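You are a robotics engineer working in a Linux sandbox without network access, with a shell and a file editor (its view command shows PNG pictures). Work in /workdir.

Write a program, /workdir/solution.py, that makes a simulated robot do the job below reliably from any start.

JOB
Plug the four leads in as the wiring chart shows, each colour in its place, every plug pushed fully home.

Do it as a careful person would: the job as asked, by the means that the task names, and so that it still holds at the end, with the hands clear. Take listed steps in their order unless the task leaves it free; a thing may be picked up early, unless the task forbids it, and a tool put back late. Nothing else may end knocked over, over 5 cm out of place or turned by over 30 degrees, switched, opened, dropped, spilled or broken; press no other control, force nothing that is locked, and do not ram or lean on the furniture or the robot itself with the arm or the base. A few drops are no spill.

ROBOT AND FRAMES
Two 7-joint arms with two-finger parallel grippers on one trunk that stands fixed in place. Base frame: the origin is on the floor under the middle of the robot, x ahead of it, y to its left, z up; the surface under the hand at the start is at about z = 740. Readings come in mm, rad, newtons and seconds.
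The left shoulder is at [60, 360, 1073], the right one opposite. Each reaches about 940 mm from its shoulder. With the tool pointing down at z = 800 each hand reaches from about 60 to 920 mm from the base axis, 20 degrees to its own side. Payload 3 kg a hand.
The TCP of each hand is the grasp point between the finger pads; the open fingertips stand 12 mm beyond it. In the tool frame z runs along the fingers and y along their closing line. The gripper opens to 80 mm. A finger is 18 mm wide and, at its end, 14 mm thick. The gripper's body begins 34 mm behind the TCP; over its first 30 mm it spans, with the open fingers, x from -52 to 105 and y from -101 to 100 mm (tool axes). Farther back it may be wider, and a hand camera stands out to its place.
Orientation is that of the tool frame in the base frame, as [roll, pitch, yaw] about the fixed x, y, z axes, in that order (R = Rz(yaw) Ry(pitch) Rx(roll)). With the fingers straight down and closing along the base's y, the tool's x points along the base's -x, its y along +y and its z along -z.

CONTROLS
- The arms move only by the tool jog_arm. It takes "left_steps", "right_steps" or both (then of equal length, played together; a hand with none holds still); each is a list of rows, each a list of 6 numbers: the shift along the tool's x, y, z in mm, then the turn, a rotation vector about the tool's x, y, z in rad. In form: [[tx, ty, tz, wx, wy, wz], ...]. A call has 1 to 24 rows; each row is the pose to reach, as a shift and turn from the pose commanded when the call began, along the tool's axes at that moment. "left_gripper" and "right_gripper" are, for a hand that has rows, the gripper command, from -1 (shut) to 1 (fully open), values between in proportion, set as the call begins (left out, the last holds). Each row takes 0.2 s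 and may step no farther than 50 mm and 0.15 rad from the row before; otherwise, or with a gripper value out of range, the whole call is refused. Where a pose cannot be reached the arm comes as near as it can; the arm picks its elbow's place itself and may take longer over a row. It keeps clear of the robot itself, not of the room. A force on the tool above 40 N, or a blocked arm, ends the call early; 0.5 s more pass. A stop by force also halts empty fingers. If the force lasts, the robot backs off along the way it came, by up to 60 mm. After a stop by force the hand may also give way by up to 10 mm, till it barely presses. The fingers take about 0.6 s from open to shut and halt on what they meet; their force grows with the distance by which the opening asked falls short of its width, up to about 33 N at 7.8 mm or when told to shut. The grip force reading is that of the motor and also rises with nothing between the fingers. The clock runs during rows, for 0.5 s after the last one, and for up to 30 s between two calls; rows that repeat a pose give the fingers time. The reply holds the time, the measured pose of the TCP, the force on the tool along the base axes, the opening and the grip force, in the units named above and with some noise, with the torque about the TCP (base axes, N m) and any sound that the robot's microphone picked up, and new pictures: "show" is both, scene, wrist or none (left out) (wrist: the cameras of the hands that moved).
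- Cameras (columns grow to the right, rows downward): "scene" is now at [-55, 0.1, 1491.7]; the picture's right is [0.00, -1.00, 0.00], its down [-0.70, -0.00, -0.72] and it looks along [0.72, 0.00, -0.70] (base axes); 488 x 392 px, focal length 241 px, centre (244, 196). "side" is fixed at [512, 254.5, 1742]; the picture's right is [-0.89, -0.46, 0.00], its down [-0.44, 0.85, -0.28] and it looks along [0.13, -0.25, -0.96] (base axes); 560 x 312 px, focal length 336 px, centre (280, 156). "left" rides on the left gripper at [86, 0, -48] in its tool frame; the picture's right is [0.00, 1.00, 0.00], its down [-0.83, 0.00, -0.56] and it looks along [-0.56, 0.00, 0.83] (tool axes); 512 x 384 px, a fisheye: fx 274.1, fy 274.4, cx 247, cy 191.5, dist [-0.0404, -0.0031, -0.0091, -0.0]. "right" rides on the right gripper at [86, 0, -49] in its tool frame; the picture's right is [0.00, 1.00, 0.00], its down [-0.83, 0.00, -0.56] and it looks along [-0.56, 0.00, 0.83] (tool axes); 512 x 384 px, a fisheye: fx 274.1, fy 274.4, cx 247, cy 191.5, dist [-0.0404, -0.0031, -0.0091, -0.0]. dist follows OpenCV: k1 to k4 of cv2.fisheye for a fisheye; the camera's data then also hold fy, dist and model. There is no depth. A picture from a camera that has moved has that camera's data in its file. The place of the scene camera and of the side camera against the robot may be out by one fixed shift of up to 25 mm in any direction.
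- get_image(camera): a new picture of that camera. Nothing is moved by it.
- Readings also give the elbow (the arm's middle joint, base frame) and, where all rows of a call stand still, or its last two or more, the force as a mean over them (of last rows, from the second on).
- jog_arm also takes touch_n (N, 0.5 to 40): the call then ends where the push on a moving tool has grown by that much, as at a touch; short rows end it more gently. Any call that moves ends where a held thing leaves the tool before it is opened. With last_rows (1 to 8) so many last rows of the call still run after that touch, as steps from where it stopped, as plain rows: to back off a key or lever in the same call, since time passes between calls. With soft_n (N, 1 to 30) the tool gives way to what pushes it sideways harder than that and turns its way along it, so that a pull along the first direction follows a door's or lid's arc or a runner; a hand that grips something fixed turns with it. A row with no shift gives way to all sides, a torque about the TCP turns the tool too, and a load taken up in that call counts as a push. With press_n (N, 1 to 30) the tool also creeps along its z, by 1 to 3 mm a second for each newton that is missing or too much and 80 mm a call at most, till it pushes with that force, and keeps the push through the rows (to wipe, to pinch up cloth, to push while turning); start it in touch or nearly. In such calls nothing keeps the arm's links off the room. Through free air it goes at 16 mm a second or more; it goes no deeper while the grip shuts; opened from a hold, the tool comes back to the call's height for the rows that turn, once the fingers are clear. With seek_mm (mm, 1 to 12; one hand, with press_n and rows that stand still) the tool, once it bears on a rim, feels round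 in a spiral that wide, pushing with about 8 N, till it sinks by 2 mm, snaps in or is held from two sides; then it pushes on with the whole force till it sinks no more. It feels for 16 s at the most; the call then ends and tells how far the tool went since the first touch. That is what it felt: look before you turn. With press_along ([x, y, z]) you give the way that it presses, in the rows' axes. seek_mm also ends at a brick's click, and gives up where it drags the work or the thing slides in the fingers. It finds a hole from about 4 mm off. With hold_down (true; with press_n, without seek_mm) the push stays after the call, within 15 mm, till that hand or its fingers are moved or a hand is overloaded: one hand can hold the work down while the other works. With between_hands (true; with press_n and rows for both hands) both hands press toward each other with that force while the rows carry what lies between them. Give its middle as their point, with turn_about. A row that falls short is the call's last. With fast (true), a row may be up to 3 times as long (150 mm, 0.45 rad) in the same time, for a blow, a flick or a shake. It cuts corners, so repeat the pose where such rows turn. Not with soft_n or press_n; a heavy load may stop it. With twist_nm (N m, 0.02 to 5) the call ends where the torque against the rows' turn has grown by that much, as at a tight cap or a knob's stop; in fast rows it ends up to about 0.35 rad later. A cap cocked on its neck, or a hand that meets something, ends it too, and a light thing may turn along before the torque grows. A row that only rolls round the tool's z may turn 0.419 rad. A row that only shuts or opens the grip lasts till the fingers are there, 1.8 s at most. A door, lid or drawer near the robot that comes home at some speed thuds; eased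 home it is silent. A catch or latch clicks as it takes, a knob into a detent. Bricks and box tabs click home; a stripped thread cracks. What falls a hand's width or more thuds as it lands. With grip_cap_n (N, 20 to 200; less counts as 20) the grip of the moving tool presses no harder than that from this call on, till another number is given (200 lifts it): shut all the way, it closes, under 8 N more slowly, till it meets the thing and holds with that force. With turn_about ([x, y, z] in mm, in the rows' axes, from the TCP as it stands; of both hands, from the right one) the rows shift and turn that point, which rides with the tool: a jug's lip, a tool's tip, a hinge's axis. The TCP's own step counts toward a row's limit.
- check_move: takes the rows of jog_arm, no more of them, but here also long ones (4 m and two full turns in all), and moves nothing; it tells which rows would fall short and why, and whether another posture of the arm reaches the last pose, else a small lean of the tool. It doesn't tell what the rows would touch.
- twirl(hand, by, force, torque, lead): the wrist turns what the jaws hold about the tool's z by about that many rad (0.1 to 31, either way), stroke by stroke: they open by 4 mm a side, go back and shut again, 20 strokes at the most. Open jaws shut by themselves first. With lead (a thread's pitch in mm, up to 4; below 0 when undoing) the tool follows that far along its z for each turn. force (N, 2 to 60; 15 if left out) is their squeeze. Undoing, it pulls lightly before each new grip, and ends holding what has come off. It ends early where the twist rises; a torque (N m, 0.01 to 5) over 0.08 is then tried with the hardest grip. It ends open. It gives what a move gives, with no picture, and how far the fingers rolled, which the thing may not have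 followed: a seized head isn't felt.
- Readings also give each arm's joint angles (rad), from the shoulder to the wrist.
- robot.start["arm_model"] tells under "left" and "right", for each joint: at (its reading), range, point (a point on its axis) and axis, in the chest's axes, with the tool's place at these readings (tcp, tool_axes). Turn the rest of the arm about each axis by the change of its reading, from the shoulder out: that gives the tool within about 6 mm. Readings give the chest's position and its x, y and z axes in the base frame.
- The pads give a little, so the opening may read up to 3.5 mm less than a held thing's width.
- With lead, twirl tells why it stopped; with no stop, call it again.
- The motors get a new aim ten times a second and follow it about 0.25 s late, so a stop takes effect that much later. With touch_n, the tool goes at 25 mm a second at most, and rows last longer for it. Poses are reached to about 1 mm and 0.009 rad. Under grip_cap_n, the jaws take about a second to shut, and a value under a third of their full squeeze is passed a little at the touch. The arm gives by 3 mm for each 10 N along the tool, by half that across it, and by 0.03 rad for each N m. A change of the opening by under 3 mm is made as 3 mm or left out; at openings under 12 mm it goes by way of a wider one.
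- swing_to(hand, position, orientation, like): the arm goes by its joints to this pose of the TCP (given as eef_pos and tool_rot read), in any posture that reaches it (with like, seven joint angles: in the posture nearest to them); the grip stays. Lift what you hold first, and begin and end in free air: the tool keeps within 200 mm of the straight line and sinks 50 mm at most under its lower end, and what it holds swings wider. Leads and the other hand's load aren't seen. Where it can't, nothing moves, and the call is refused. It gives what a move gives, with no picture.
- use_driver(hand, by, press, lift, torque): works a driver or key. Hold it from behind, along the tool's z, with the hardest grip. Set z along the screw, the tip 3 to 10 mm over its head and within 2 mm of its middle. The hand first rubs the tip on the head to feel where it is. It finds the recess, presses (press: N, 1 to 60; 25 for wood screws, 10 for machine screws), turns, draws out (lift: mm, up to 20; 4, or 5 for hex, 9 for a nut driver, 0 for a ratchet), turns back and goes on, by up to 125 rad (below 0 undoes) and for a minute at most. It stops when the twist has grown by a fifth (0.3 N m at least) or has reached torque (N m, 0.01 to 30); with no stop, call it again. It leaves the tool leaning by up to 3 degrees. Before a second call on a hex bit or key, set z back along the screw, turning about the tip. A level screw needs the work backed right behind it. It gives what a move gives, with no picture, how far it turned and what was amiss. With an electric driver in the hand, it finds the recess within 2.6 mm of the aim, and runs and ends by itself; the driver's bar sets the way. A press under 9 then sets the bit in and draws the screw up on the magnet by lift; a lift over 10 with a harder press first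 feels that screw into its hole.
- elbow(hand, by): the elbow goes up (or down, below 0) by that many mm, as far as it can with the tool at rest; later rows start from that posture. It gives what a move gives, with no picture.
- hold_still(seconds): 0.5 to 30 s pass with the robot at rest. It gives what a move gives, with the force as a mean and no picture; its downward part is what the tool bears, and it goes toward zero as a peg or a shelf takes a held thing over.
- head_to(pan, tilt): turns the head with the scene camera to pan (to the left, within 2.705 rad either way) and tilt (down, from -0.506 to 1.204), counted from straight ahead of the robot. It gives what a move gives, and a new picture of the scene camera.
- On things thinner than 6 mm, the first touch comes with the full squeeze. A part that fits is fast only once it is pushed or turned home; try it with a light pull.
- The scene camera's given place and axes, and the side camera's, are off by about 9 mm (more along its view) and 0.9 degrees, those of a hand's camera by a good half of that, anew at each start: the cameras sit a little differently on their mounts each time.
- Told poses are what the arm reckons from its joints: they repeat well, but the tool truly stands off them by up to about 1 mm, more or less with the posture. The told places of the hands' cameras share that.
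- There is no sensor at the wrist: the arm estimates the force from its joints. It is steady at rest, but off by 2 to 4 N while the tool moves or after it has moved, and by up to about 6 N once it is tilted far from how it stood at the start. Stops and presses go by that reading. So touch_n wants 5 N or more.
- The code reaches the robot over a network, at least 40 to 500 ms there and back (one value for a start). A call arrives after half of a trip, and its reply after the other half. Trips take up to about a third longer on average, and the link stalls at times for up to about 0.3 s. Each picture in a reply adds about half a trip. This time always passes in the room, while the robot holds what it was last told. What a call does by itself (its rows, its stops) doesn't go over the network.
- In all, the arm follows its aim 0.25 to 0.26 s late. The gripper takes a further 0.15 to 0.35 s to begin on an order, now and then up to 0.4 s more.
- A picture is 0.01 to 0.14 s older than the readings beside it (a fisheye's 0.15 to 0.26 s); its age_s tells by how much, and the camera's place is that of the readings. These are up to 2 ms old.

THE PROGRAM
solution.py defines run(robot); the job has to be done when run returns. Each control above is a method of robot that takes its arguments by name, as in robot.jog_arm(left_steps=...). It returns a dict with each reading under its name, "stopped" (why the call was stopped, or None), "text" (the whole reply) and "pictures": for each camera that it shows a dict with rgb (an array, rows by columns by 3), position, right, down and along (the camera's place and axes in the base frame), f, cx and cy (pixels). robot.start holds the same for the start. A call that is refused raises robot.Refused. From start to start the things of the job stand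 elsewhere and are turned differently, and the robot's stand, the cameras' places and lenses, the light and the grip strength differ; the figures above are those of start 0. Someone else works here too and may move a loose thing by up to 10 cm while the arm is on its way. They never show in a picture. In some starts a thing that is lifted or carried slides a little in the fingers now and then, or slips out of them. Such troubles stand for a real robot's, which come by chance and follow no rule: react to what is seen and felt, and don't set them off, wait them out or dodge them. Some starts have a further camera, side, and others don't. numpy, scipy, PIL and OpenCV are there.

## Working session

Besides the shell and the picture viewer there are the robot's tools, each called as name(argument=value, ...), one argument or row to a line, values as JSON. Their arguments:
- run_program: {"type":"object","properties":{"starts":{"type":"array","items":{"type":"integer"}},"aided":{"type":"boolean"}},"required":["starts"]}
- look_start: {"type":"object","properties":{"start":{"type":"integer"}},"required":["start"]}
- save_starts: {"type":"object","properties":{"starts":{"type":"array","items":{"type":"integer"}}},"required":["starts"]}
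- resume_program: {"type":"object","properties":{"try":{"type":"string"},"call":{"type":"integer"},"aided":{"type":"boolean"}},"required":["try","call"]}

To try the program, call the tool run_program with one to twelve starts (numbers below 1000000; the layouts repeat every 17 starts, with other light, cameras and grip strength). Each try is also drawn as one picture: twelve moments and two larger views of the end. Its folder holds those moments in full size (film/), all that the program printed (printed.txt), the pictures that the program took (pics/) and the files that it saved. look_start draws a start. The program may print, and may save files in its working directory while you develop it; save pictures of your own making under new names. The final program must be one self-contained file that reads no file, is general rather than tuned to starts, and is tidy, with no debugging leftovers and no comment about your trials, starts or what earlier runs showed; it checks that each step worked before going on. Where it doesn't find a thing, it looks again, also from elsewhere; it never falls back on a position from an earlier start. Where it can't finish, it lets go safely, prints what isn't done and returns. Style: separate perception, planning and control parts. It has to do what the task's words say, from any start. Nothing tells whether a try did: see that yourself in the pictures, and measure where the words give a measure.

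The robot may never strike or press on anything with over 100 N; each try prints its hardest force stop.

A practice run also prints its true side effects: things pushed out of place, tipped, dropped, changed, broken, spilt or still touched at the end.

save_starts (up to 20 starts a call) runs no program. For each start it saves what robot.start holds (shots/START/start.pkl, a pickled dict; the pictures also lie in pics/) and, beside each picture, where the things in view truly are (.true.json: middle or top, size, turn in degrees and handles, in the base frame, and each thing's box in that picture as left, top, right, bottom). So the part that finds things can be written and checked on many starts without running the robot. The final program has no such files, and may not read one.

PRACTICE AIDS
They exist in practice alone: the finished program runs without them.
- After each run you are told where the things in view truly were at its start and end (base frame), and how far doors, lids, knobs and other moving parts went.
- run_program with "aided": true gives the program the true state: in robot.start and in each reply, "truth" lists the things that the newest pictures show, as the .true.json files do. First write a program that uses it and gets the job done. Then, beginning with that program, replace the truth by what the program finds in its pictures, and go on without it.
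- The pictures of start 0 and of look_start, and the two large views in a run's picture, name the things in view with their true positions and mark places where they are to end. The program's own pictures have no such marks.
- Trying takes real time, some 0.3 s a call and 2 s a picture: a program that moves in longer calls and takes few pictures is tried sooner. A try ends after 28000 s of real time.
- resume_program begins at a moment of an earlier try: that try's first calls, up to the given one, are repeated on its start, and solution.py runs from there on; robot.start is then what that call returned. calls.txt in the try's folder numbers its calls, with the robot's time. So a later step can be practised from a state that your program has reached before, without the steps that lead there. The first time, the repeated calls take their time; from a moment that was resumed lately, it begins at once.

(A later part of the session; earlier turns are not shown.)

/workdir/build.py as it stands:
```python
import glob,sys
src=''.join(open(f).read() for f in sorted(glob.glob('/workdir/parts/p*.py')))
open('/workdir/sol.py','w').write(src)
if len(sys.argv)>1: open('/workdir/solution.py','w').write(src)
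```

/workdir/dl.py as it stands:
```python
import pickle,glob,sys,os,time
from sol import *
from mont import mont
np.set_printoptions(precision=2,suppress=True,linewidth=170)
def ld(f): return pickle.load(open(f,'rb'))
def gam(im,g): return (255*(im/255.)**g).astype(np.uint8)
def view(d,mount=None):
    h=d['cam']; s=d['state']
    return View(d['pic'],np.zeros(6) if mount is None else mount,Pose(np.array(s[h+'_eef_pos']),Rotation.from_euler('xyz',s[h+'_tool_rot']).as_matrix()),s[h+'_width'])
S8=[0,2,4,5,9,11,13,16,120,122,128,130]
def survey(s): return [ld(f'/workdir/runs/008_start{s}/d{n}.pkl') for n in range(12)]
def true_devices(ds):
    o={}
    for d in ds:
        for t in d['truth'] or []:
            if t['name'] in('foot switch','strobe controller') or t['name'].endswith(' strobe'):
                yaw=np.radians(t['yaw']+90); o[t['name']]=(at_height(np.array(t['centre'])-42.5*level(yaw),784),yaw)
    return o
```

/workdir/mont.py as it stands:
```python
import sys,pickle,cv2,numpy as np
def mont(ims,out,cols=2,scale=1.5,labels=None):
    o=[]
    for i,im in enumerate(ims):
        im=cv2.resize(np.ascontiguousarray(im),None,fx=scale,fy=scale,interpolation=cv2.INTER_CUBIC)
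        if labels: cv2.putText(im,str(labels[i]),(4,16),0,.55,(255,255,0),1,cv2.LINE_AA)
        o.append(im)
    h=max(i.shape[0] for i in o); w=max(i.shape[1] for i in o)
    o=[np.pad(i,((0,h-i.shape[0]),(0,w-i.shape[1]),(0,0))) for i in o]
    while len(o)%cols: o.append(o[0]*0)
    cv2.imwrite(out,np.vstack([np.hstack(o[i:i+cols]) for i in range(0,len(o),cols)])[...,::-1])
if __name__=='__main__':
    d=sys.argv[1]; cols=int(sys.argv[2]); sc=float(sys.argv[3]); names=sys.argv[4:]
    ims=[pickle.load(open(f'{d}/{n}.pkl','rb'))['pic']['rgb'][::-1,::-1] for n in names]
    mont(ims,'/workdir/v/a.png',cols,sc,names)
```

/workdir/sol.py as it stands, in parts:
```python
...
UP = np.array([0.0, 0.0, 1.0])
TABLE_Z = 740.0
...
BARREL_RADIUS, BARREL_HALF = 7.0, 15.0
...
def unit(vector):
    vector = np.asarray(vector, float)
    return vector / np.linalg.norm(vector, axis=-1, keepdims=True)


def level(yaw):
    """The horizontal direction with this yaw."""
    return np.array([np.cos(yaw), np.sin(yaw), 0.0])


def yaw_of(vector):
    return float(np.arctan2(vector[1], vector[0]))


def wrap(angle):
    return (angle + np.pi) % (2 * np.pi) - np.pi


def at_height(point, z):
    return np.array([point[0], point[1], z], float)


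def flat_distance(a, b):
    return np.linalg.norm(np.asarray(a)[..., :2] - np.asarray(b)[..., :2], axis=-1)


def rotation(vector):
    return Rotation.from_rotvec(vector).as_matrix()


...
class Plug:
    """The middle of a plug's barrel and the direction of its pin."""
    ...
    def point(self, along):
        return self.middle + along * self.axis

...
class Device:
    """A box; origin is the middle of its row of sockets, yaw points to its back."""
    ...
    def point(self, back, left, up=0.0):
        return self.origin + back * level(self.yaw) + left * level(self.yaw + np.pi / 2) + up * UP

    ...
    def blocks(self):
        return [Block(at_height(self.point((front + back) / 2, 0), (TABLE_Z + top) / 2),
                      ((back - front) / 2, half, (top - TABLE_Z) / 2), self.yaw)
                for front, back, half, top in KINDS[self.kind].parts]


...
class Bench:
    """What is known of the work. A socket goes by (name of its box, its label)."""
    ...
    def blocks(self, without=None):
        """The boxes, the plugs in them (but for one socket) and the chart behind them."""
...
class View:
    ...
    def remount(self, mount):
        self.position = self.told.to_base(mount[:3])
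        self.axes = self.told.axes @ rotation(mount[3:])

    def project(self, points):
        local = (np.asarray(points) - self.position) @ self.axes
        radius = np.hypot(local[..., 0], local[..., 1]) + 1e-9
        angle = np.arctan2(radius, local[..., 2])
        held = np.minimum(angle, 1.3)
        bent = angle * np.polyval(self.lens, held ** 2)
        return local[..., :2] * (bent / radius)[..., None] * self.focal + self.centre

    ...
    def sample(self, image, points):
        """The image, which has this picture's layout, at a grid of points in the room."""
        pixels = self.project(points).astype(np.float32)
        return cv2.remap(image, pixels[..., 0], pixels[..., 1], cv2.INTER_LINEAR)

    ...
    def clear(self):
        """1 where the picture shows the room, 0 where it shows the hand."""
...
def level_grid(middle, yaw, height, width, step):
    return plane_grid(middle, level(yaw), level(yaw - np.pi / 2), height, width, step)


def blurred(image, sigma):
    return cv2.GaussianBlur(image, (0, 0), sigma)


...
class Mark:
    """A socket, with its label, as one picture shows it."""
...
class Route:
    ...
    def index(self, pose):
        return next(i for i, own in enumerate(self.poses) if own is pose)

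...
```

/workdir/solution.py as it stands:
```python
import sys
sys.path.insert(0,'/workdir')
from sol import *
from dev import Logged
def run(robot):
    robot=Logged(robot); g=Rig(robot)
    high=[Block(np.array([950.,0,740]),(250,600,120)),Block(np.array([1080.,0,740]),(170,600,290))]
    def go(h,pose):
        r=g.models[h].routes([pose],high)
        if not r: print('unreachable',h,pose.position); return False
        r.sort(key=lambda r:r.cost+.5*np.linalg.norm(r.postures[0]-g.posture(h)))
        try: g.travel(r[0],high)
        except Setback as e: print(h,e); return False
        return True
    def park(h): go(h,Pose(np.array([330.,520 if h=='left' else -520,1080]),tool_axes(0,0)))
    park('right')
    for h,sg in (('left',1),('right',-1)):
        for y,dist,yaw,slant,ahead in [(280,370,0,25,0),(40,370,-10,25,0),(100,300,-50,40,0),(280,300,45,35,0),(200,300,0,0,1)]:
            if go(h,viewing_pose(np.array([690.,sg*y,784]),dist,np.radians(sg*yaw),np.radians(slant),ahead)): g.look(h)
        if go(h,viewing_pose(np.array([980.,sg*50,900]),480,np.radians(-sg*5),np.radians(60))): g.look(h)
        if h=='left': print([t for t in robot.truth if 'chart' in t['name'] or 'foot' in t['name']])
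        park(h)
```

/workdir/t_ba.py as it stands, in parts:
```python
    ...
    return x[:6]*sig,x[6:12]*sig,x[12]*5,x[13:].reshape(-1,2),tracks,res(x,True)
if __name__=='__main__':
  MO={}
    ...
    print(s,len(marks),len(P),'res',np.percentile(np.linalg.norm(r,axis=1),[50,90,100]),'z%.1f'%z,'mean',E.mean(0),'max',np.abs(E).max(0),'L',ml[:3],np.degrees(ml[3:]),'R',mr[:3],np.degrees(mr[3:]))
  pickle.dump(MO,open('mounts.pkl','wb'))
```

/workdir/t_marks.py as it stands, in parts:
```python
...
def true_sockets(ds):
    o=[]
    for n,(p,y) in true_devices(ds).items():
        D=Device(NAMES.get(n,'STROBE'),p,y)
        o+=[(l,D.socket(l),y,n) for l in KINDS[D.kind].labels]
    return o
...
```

```bash
cd /workdir && cat > t_ba2.py <<'E'
from dl import *
from t_marks import true_sockets
R,ALL=ld('marks.pkl')
def ba(marks,hands,ex,vs=0):
    tracks=[]
    for k,h in sorted(zip(marks,hands),key=lambda a:-a[0].score):
        for t in tracks:
            if t[0][0].label==k.label and flat_distance(t[0][0].place,k.place)<45: t.append((k,h)); break
        else: tracks.append([(k,h)])
    P0=np.array([np.median([k.place for k,_ in t],0)[:2] for t in tracks])
    pairs=[(i,j) for i in range(len(tracks)) for j in range(len(tracks)) if (tracks[i][0][0].label,tracks[j][0][0].label) in(('IN','LINK'),('PEDAL','OUT')) and np.linalg.norm(P0[i]-80*level(tracks[i][0][0].yaw+np.pi/2)[:2]-P0[j])<30]
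    sig=np.r_[4,4,8,.008,.008,.008,ex]; N=len(sig)
    for k in marks:
        if not hasattr(k.view,'f0'): k.view.f0=k.view.focal.copy(); k.view.c0=k.view.centre.copy(); k.view.l0=k.view.lens.copy()
    def res(x,raw=False):
        M={'left':x[:N]*sig,'right':x[N:2*N]*sig}; P=x[2*N:].reshape(-1,2); z=784
        r=[]
        for t,p in zip(tracks,P):
            for k,h in t:
                v=k.view; m=M[h]; v.remount(m[:6]); v.focal=v.f0*(1+m[6]); v.centre=v.c0+m[7:9]; v.lens=v.l0+[0,0,0,m[9],0]
                r.append(v.project(np.r_[p,z])-k.pixel)
        if raw: return np.array(r)
        return np.r_[np.ravel(r)/.3,[(np.linalg.norm(P[i]-P[j])-80)/.3 for i,j in pairs],x[:2*N]]
    x=least_squares(res,np.r_[np.zeros(2*N),P0.ravel()]).x
    return x[:N]*sig,x[N:2*N]*sig,x[2*N:].reshape(-1,2),tracks,res(x,True)
for s in S8:
    ds=survey(s); T=true_sockets(ds); marks=[];hands=[]
    for n,d in enumerate(ds):
        v=view(d)
        for l,px,yaw,sc,ro in ALL[s,n]:
            if sc>.7: marks.append(Mark(l,v,px,yaw,sc)); hands.append(d['cam'])
    for ex in ([.02,0,0,0],[.02,3,3,.02]):
        ml,mr,P,tr,r=ba(marks,hands,ex)
        E=np.array([p-min(T,key=lambda t:np.linalg.norm(t[1][:2]-p))[1][:2] for p in P])
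        print(s,'res',np.percentile(np.linalg.norm(r,axis=1),[50,90,100]),'mean',E.mean(0),'max',np.abs(E).max(0),'L',ml[:3],ml[6:]*[100,1,1,100],'R',mr[:3],mr[6:]*[100,1,1,100])
E
python3 t_ba2.py
```

```text
0 res [0.5  0.83 0.98] mean [ 0.53 -1.21] max [2.92 1.57] L [0.49 7.38 3.04] [-1.05  0.   -0.   -0.  ] R [ -0.15   4.65 -10.28] [ 0.49 -0.   -0.   -0.  ]
0 res [0.49 0.75 0.93] mean [ 0.5 -1.2] max [2.82 1.6 ] L [0.47 7.67 4.18] [-1.55 -0.02  0.15  0.7 ] R [ -0.12   5.09 -10.48] [ 0.58 -1.31  1.07 -0.09]
2 res [0.37 0.86 1.34] mean [ 0.89 -0.32] max [1.76 0.86] L [-1.35  0.66 12.02] [-0.18 -0.   -0.    0.  ] R [ 3.06  1.67 -0.5 ] [ 0.14 -0.   -0.   -0.  ]
2 res [0.34 0.81 1.32] mean [ 0.93 -0.34] max [1.79 0.87] L [-1.34  1.44 12.89] [-0.66  0.53  1.52  0.74] R [ 2.99  1.26 -0.92] [ 0.26  1.06 -0.71 -0.11]
4 res [0.43 0.93 1.17] mean [ 0.49 -0.32] max [1.58 0.61] L [-2.68  6.72  1.79] [-0.53  0.    0.    0.  ] R [ 3.82 -1.32  4.13] [ 0.1 -0.   0.   0. ]
4 res [0.36 0.89 1.13] mean [ 0.5  -0.33] max [1.76 0.61] L [-2.76  5.87  1.42] [-0.34  3.38 -1.3  -0.23] R [ 3.91 -1.22  4.65] [-0.14 -0.49 -0.12  0.22]
5 res [0.77 1.33 1.93] mean [ 0.21 -0.42] max [1.47 1.22] L [-0.59 -3.98  7.93] [-0.46  0.   -0.    0.  ] R [2.51 4.27 9.21] [-0.3  0.  -0.   0. ]
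5 res [0.62 1.18 1.88] mean [ 0.26 -0.48] max [1.43 1.27] L [-0.67 -5.12  7.92] [-0.18  6.87 -1.61 -0.69] R [ 2.49  4.67 10.55] [-0.86  4.36 -0.1   0.58]
9 res [0.38 0.71 1.09] mean [-0.02 -0.69] max [0.8  1.46] L [  3.25   2.93 -14.71] [0.19 0.   0.   0.  ] R [-5.21  1.88  0.97] [-0.05  0.   -0.    0.  ]
9 res [0.36 0.69 1.05] mean [-0.02 -0.72] max [0.79 1.51] L [  3.22   2.98 -15.32] [ 0.44  0.81  0.7  -0.23] R [-5.19  2.32  0.28] [ 0.18  1.47  1.53 -0.08]
11 res [0.47 0.84 1.01] mean [-0.37 -1.71] max [1.32 4.4 ] L [ 1.12 -0.05 -2.76] [0.39 0.   0.   0.  ] R [ 4.55 -2.06  3.27] [-0.27 -0.    0.    0.  ]
11 res [0.46 0.74 0.93] mean [-0.38 -1.71] max [1.63 4.15] L [ 1.12  0.56 -2.8 ] [0.41 1.33 1.46 0.01] R [ 4.5  -1.37  4.39] [-0.78  0.84  0.91  0.75]
13 res [0.25 0.41 0.65] mean [-0.22  0.89] max [1.41 1.94] L [ 3.84  2.92 -2.3 ] [ 0.32  0.   -0.   -0.  ] R [ 0.78 -2.1  -3.25] [-0.41 -0.   -0.   -0.  ]
13 res [0.21 0.38 0.42] mean [-0.23  0.9 ] max [1.39 2.05] L [ 3.96  2.33 -2.17] [ 0.41  2.06 -1.26 -0.34] R [ 0.8  -2.22 -2.86] [-0.53 -1.16 -0.06  0.07]
16 res [0.24 0.49 0.93] mean [ 0.61 -0.62] max [1.15 1.39] L [3.   3.55 6.53] [0.29 0.   0.   0.  ] R [2.4  1.63 2.8 ] [ 0.2 -0.   0.   0. ]
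16 res [0.23 0.51 0.94] mean [ 0.61 -0.63] max [1.14 1.41] L [3.06 4.03 6.7 ] [ 0.18 -0.35  0.99  0.2 ] R [2.4  1.9  3.11] [ 0.05 -0.02  0.43  0.25]
120 res [0.41 0.73 1.11] mean [ 0.15 -0.98] max [1.27 1.37] L [ 1.48  3.49 15.84] [-0.18 -0.   -0.    0.  ] R [ 2.6   5.2  -1.51] [-0.33 -0.    0.   -0.  ]
120 res [0.39 0.73 0.9 ] mean [ 0.14 -0.98] max [1.21 1.37] L [ 1.36  3.82 16.16] [-0.37  1.39  0.91  0.23] R [ 2.57  5.39 -1.61] [-0.3   0.33  0.63  0.03]
122 res [0.42 0.96 1.11] mean [0.05 0.47] max [1.23 0.72] L [ 7.36 -2.87 -1.37] [ 0.04 -0.    0.   -0.  ] R [ 1.07 -0.27  8.13] [-0.16 -0.   -0.    0.  ]
122 res [0.4  0.94 1.06] mean [0.03 0.5 ] max [1.19 0.74] L [ 7.36 -2.62 -1.61] [ 0.14 -1.03  0.64 -0.04] R [1.21 0.37 8.49] [-0.39 -0.91  1.39  0.34]
128 res [0.61 1.11 1.4 ] mean [0.98 0.28] max [2.76 0.84] L [ 3.75  5.24 -6.61] [ 0.39 -0.   -0.   -0.  ] R [ 1.08 -2.96 -5.24] [0.78 0.   0.   0.  ]
128 res [0.57 0.97 1.28] mean [1.01 0.24] max [2.82 0.83] L [ 3.52  5.69 -5.71] [0.   5.51 1.16 0.4 ] R [ 1.08 -2.81 -4.61] [ 0.6   0.75 -0.12  0.13]
130 res [0.25 0.46 0.62] mean [ 1.44 -0.37] max [2.15 0.87] L [ 4.55 -4.03 -4.35] [ 0.24  0.   -0.    0.  ] R [-2.84 -0.33  5.44] [ 0.21  0.   -0.   -0.  ]
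130 res [0.23 0.47 0.64] mean [ 1.46 -0.36] max [2.14 0.86] L [ 4.54 -4.09 -4.78] [ 0.42  0.61  0.16 -0.22] R [-2.87 -0.71  5.61] [ 0.12 -0.29 -0.91  0.11]
```

```bash
cd /workdir && ls runs && cat runs/005*/log.txt 2>/dev/null | cut -c1-150 | grep -n "d[0-9]" | head -30; ls runs/005*/ | head -40
```

```text
002_start0
003_start0
004_start0
005_start0
006_start0
008_start0
008_start11
008_start120
008_start122
008_start128
008_start13
008_start130
008_start16
008_start2
008_start4
008_start5
008_start9
calls.txt
d0.pkl
d1.pkl
d10.pkl
d11.pkl
d12.pkl
d13.pkl
d14.pkl
d15.pkl
d16.pkl
d17.pkl
d18.pkl
d2.pkl
d3.pkl
d4.pkl
d5.pkl
d6.pkl
d7.pkl
d8.pkl
d9.pkl
film
film.png
pics
printed.txt
solution.py
```

```bash
cd /workdir && cat > parts/p2c_leads.py <<'E'


# ---- Leads

# The colours as (log red/green, log blue/green), less those of the table top.
COLOURS = {"YELLOW": (0.22, -1.05), "RED": (1.15, -0.15), "BLUE": (-0.38, 0.55), "GREEN": (-0.8, -0.7)}
LYING_Z = TABLE_Z + BARREL_RADIUS


def chroma(view):
    logs = np.log(blurred(view.rgb.astype(np.float32), 0.8) + 8.0)
    return logs[..., ::2] - logs[..., 1:2]


def table_cast(view, middle):
    """The hue of the table top around this point, as this camera sees it."""
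    grid = level_grid(at_height(middle, TABLE_Z), 0.0, 300.0, 300.0, 4.0)
    return np.median(view.sample(chroma(view), grid)[view.sample(view.clear, grid) > 0.5], 0)


def tint(view, colour):
    """How much of the colour each pixel has: about 1 on a thing of that colour."""
    hue, wanted = chroma(view) - view.cast, np.array(COLOURS[colour], np.float32)
    along, across = hue @ wanted, hue @ np.array([-wanted[1], wanted[0]])
    return np.clip((along - np.abs(across)) / (wanted @ wanted), 0.0, 1.0)


def table_mask(view, blocks):
    """1 where the picture shows what lies on the table, 0 on the hand and the blocks."""
    mask = view.clear.copy()
    shares = np.array(list(itertools.product((-1, -0.5, 0, 0.5, 1), repeat=3)))
    for block in blocks:
        points = block.middle + (shares * (np.array(block.half) + 3.0)) @ rotation(UP * block.yaw).T
        points = points[(unit(points - view.position) @ view.axes[:, 2] > 0.0) & (points[:, 2] > TABLE_Z - 5)]
        if len(points):
            cv2.fillConvexPoly(mask, cv2.convexHull(view.project(points).astype(np.int32)), 0)
    return mask


def lying_plug(view, shade, place):
    """The plug whose barrel lies near this place, and how well the picture bears it out."""
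    step = 0.5
    for _ in range(3):
        grid = level_grid(place, 0.0, 64.0, 64.0, step)
        patch = blurred(view.sample(shade, grid), 0.7 / step)
        solid = (patch > 0.5 * np.median(patch[56:73, 56:73])).astype(np.uint8)
        solid = cv2.morphologyEx(solid, cv2.MORPH_OPEN, cv2.getStructuringElement(cv2.MORPH_ELLIPSE, (19, 19)))
        parts = cv2.connectedComponents(solid)[1]
        if not parts[64, 64]:
            return None, 0.0
        points = grid[parts == parts[64, 64]]
        place = points.mean(0)
    spread, axes = np.linalg.eigh(np.cov(points[:, :2].T))
    width, length = np.sqrt(12 * spread)
    if not (9.0 < width < 22.0 and 20.0 < length < 42.0):
        return None, 0.0
    plugs = [Plug(place, sign * np.r_[axes[:, 1], 0.0]) for sign in (1, -1)]
    votes = [pin_evidence(view, shade, plug) for plug in plugs]
    return plugs[int(np.argmax(votes))], abs(votes[0] - votes[1])


def pin_evidence(view, shade, plug):
    """Large if the cord leaves the plug behind its black boot and the pin stands out ahead."""
    def strip(image, start, end, half):
        middle = plug.point((start + end) / 2)
        return view.sample(image, level_grid(middle, yaw_of(plug.axis), end - start, 2 * half, 1.0))
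    cord = strip(shade, -46.0, -32.0, 9.0).max(1).mean() / strip(shade, -10.0, 10.0, 3.0).mean()
    boot = strip(view.grey, -25.0, -19.0, 4.0).min(1).mean()
    return min(cord, 0.7) - 0.5 * boot


def find_leads(view, blocks, middle, size):
    """For each colour: the plugs on the table within a square of this size, and the points of
    the table that the lead covers."""
    step = 2.0
    mask = table_mask(view, blocks)
    grid = level_grid(at_height(middle, LYING_Z), 0.0, size, size, step)
    near = np.linalg.norm(grid - view.position, axis=-1) < 560.0
    leads = {}
    for colour in COLOURS:
        shade = tint(view, colour) * mask
        top = view.sample(shade, grid) * near
        thick = blurred(top, 5.0 / step)
        peaks = (thick > 0.25) & (thick == cv2.dilate(thick, np.ones((11, 11), np.uint8)))
        plugs = []
        for place in grid[peaks][np.argsort(-thick[peaks])]:
            plug, sureness = lying_plug(view, shade, place)
            if plug is not None and all(flat_distance(plug.middle, other.middle) > 10.0 for other in plugs):
                plug.sureness = sureness; plug.thick = thick[tuple(np.argwhere((grid == place).all(-1))[0])]
                plug.whole = view.sample(mask, level_grid(plug.middle, yaw_of(plug.axis), 90.0, 16.0, 2.0)).mean()
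                plugs.append(plug)
        leads[colour] = plugs, grid[(top > 0.2) & (top > blurred(top, 6.0 / step) + 0.1)]
    return leads
E
python3 build.py; cat > t_leads.py <<'E'
from dl import *
MO=ld('mounts.pkl')
NAMES={'foot switch':'PEDAL','strobe controller':'CONTROL'}
def true_bench(ds):
    b=Bench()
    for n,(p,y) in true_devices(ds).items(): b.devices[n]=Device(NAMES.get(n,'STROBE'),p,y)
    return b
def true_plug(t):
    y=np.radians(t['yaw']+90); tl=np.radians(t['tilt']); ax=level(y)*np.sin(tl)-UP*np.cos(tl)
    return Plug(np.array(t['centre'])-11*ax,ax)
if __name__=='__main__':
  R=[];ims=[];miss=[]
  for s in S8:
    ds=survey(s); b=true_bench(ds); t=time.time(); cast={}
    TP={(t['name'],tuple(t['centre'])):true_plug(t) for d in ds for t in d['truth'] if 'plug' in t['name']}
    for n,d in enumerate(ds):
        if n in(5,11): continue
        h=d['cam']; v=view(d,MO[s][h])
        if h not in cast: cast[h]=table_cast(v,np.array([560,v.position[1]*.7,0]))
        v.cast=cast[h]
        L=find_leads(v,b.blocks(),np.array([620,np.clip(v.position[1],-150,150),0]),800)
        im=gam(v.rgb,.7).copy(); tm=table_mask(v,b.blocks())
        for c,(pl,pts) in L.items():
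            T=[p for (nm,_),p in TP.items() if nm.startswith(c.lower())]
            for p in pl:
                q=min(T,key=lambda q:flat_distance(q.middle,p.middle)); e=p.middle-q.middle
                R.append((s,n,np.linalg.norm(p.middle-v.position),e@q.axis,e@np.cross(UP,q.axis),np.degrees(wrap(yaw_of(p.axis)-yaw_of(q.axis))),p.sureness,p.thick,p.whole,list(COLOURS).index(c)))
                a=v.project([p.point(-15),p.point(49)]).astype(int); cv2.arrowedLine(im,tuple(a[0]),tuple(a[1]),(255,0,255),1)
            for q in T:
                if v.sample(tm,level_grid(q.middle,yaw_of(q.axis),90,16,2)).mean()>.99 and np.linalg.norm(q.middle-v.position)<480 and all(flat_distance(q.middle,p.middle)>10 for p in pl): miss.append((s,n,c,round(np.linalg.norm(q.middle-v.position))))
            for x in v.project(pts).astype(int)[::2]: cv2.circle(im,tuple(x),0,(255,255,255))
        if n in (1,6): ims.append(im)
  R=np.array(R); pickle.dump(R,open('leads.pkl','wb'))
  ok=(np.hypot(R[:,3],R[:,4])<10)&(np.abs(R[:,5])<15)
  print(len(R),ok.sum(),'miss',miss)
  print(R[~ok&(R[:,8]>.9)]); print((~ok).sum())
  g=R[ok&(R[:,8]>.9)]; print(g.mean(0),g.std(0)); print(np.percentile(g[:,6:8],[0,1,5,50],axis=0))
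  mont(ims[:12],'v/a.png',4,.9)
E
time python3 t_leads.py
```

```text
633 557 miss [(5, 3, 'BLUE', 396), (11, 10, 'GREEN', 394), (13, 3, 'BLUE', 412)]
[[   0.      0.    426.92   -6.25   49.65  -29.38    0.01    0.25    1.      2.  ]
 [   0.      1.    486.44  -47.76    2.44  165.49    0.14    0.35    1.      2.  ]
 [   0.      6.    544.2   -43.19   -0.93  169.87    0.45    0.3     1.      0.  ]
 [   0.      7.    491.9   -45.15   -3.73 -161.99    0.23    0.34    1.      2.  ]
 [   0.      8.    446.75  -45.41   -2.29  170.52    0.34    0.33    1.      0.  ]
 [   0.     10.    463.15  -39.78   -1.58  171.34    0.35    0.33    1.      0.  ]
 [   0.     10.    545.9    -4.47   -0.71  157.24    0.01    0.8     1.      2.  ]
 [   2.      0.    493.65  -45.26    0.54 -168.44    0.56    0.27    1.      0.  ]
 [   2.      2.    390.96  -40.09    1.16 -172.2     0.5     0.34    1.      0.  ]
 [   2.      2.    495.19   -3.24   -0.73 -159.06    0.09    0.85    1.      3.  ]
 [   2.      2.    444.95  -42.49    1.24  159.88    0.18    0.41    1.      3.  ]
 [   2.      8.    411.31  -47.89    1.93  169.16    0.28    0.41    1.      0.  ]
 [   2.      8.    494.31   -1.75   -1.12  -16.66    0.66    0.78    1.      2.  ]
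 [   2.     10.    520.81   -5.65    2.54  -18.48    0.16    0.79    1.      2.  ]
 [   4.      6.    527.17  -44.78   -3.15 -159.96    0.49    0.31    1.      0.  ]
 [   4.      7.    513.61  -50.14   -4.72 -159.78    0.42    0.34    1.      2.  ]
 [   4.      8.    487.98   -3.47    0.84  -17.19    0.3     0.93    1.      0.  ]
 [   4.      8.    442.77  -46.05   -3.18 -158.73    0.65    0.36    1.      0.  ]
 [   4.      8.    505.26  -37.76   -1.    169.49    0.27    0.34    1.      0.  ]
 [   5.      1.    478.8   -40.92    1.13  164.71    0.22    0.29    1.      1.  ]
 [   5.      1.    446.21  -44.06   -2.68 -162.51    0.16    0.31    1.      2.  ]
 [   5.      2.    421.83  -53.79    2.81 -172.09    0.13    0.35    1.      3.  ]
 [   5.      3.    400.36  -42.32    1.44  169.12    0.23    0.41    1.      2.  ]
 [   5.      3.    408.78  -72.84    6.06 -176.48    0.45    0.4     1.      2.  ]
 [   5.      7.    477.02  -38.61   -3.42  173.1     0.29    0.32    1.      0.  ]
 [   9.      1.    524.62  -44.26   -0.85 -168.07    0.31    0.3     1.      1.  ]
 [   9.      2.    498.97   -2.15   -0.67   16.12    0.27    0.75    1.      1.  ]
 [   9.      2.    425.46  -40.17    0.6  -173.29    0.37    0.36    1.      3.  ]
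 [   9.      3.    465.16   -3.1    -3.59  -17.27    0.57    0.7     0.97    2.  ]
 [   9.      3.    395.78  -41.04   -2.49 -163.03    0.02    0.36    1.      2.  ]
 [   9.     10.    504.78  -46.83   -3.43 -158.12    0.4     0.34    1.      0.  ]
 [  11.      1.    489.84  -47.69    1.43  161.62    0.25    0.28    1.      1.  ]
 [  11.      1.    539.48  -40.7    -3.84 -166.28    0.21    0.38    1.      2.  ]
 [  11.      4.    539.93   -7.72   -2.35   16.74    0.27    0.69    1.      1.  ]
 [  11.      4.    456.44  -44.22   -1.88 -172.17    0.36    0.33    1.      3.  ]
 [  11.      6.    488.19  -45.15   -1.27  168.27    0.38    0.32    1.      3.  ]
 [  13.      1.    489.76  -44.87   -0.81 -169.08    0.31    0.27    1.      1.  ]
 [  13.      8.    508.82   -6.2     2.    -18.15    0.08    0.93    1.      0.  ]
 [  16.      0.    553.92  -37.43   -0.33  167.86    0.2     0.27    1.      1.  ]
 [  16.      4.    435.91  -45.49   -4.01 -160.05    0.3     0.38    1.      2.  ]
 [  16.      6.    490.95  -39.56   -0.64 -162.79    0.02    0.3     1.      3.  ]
 [  16.      7.    475.3   -36.16   -2.4   173.87    0.22    0.26    1.      0.  ]
 [  16.      8.    393.64  -40.01   -1.07   18.86    0.      0.33    1.      3.  ]
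 [  16.     10.    499.72   -2.13   -0.25  -15.16    0.33    0.68    1.      3.  ]
 [ 120.      0.    504.97  -39.51    1.53  165.38    0.11    0.34    1.      3.  ]
 [ 120.      1.    523.32  -49.75    2.92  159.71    0.37    0.3     1.      1.  ]
 [ 120.      8.    432.83  -44.36   -5.75 -157.78    0.3     0.28    1.      0.  ]
 [ 120.      9.    413.24 -115.19   45.68  104.55    0.06    0.25    1.      1.  ]
 [ 120.     10.    548.08   -4.5     2.74  -16.98    0.23    0.83    1.      0.  ]
 [ 122.      2.    490.25   -4.9     2.35 -158.25    0.18    0.87    1.      3.  ]
 [ 122.      2.    443.11  -43.68    5.59  157.05    0.27    0.36    1.      3.  ]
 [ 122.      8.    513.14  -46.89   -6.46 -159.78    0.21    0.33    1.      2.  ]
 [ 122.     10.    550.98    1.46    1.03   20.19    0.86    0.88    1.      2.  ]
 [ 128.      0.    515.75  -46.43    0.21 -168.93    0.26    0.32    1.      3.  ]
 [ 128.      1.    523.4   -43.22   -1.59 -169.25    0.37    0.29    1.      1.  ]
 [ 128.      2.    492.45   -1.12    1.92   16.24    0.2     0.77    1.      1.  ]
 [ 128.      6.    507.08  -42.86   -2.27  168.1     0.47    0.3     1.      3.  ]
 [ 128.      7.    502.18  -42.41   -1.53  170.99    0.55    0.31    1.      0.  ]
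 [ 130.      1.    542.24  -34.79   -0.74 -167.56    0.17    0.4     1.      2.  ]
 [ 130.      4.    538.98   -3.76   -1.51   15.07    0.27    0.74    1.      1.  ]
 [ 130.      4.    456.84  -42.77    0.92 -171.8     0.41    0.33    1.      3.  ]
 [ 130.      6.    489.61  -39.01   -1.7   170.46    0.37    0.32    1.      3.  ]
 [ 130.      7.    498.74  -38.87   -2.65  171.2     0.36    0.33    1.      0.  ]]
76
[ 47.12   4.58 402.44  -1.04  -0.37  -0.34   0.9    0.75   1.     1.45] [55.94  3.28 69.73  1.81  1.23  4.22  0.19  0.09  0.01  1.22]
[[0.24 0.25]
 [0.36 0.55]
 [0.51 0.61]
 [0.92 0.76]]
real	0m28.642s
user	0m19.233s
sys	0m4.578s
```

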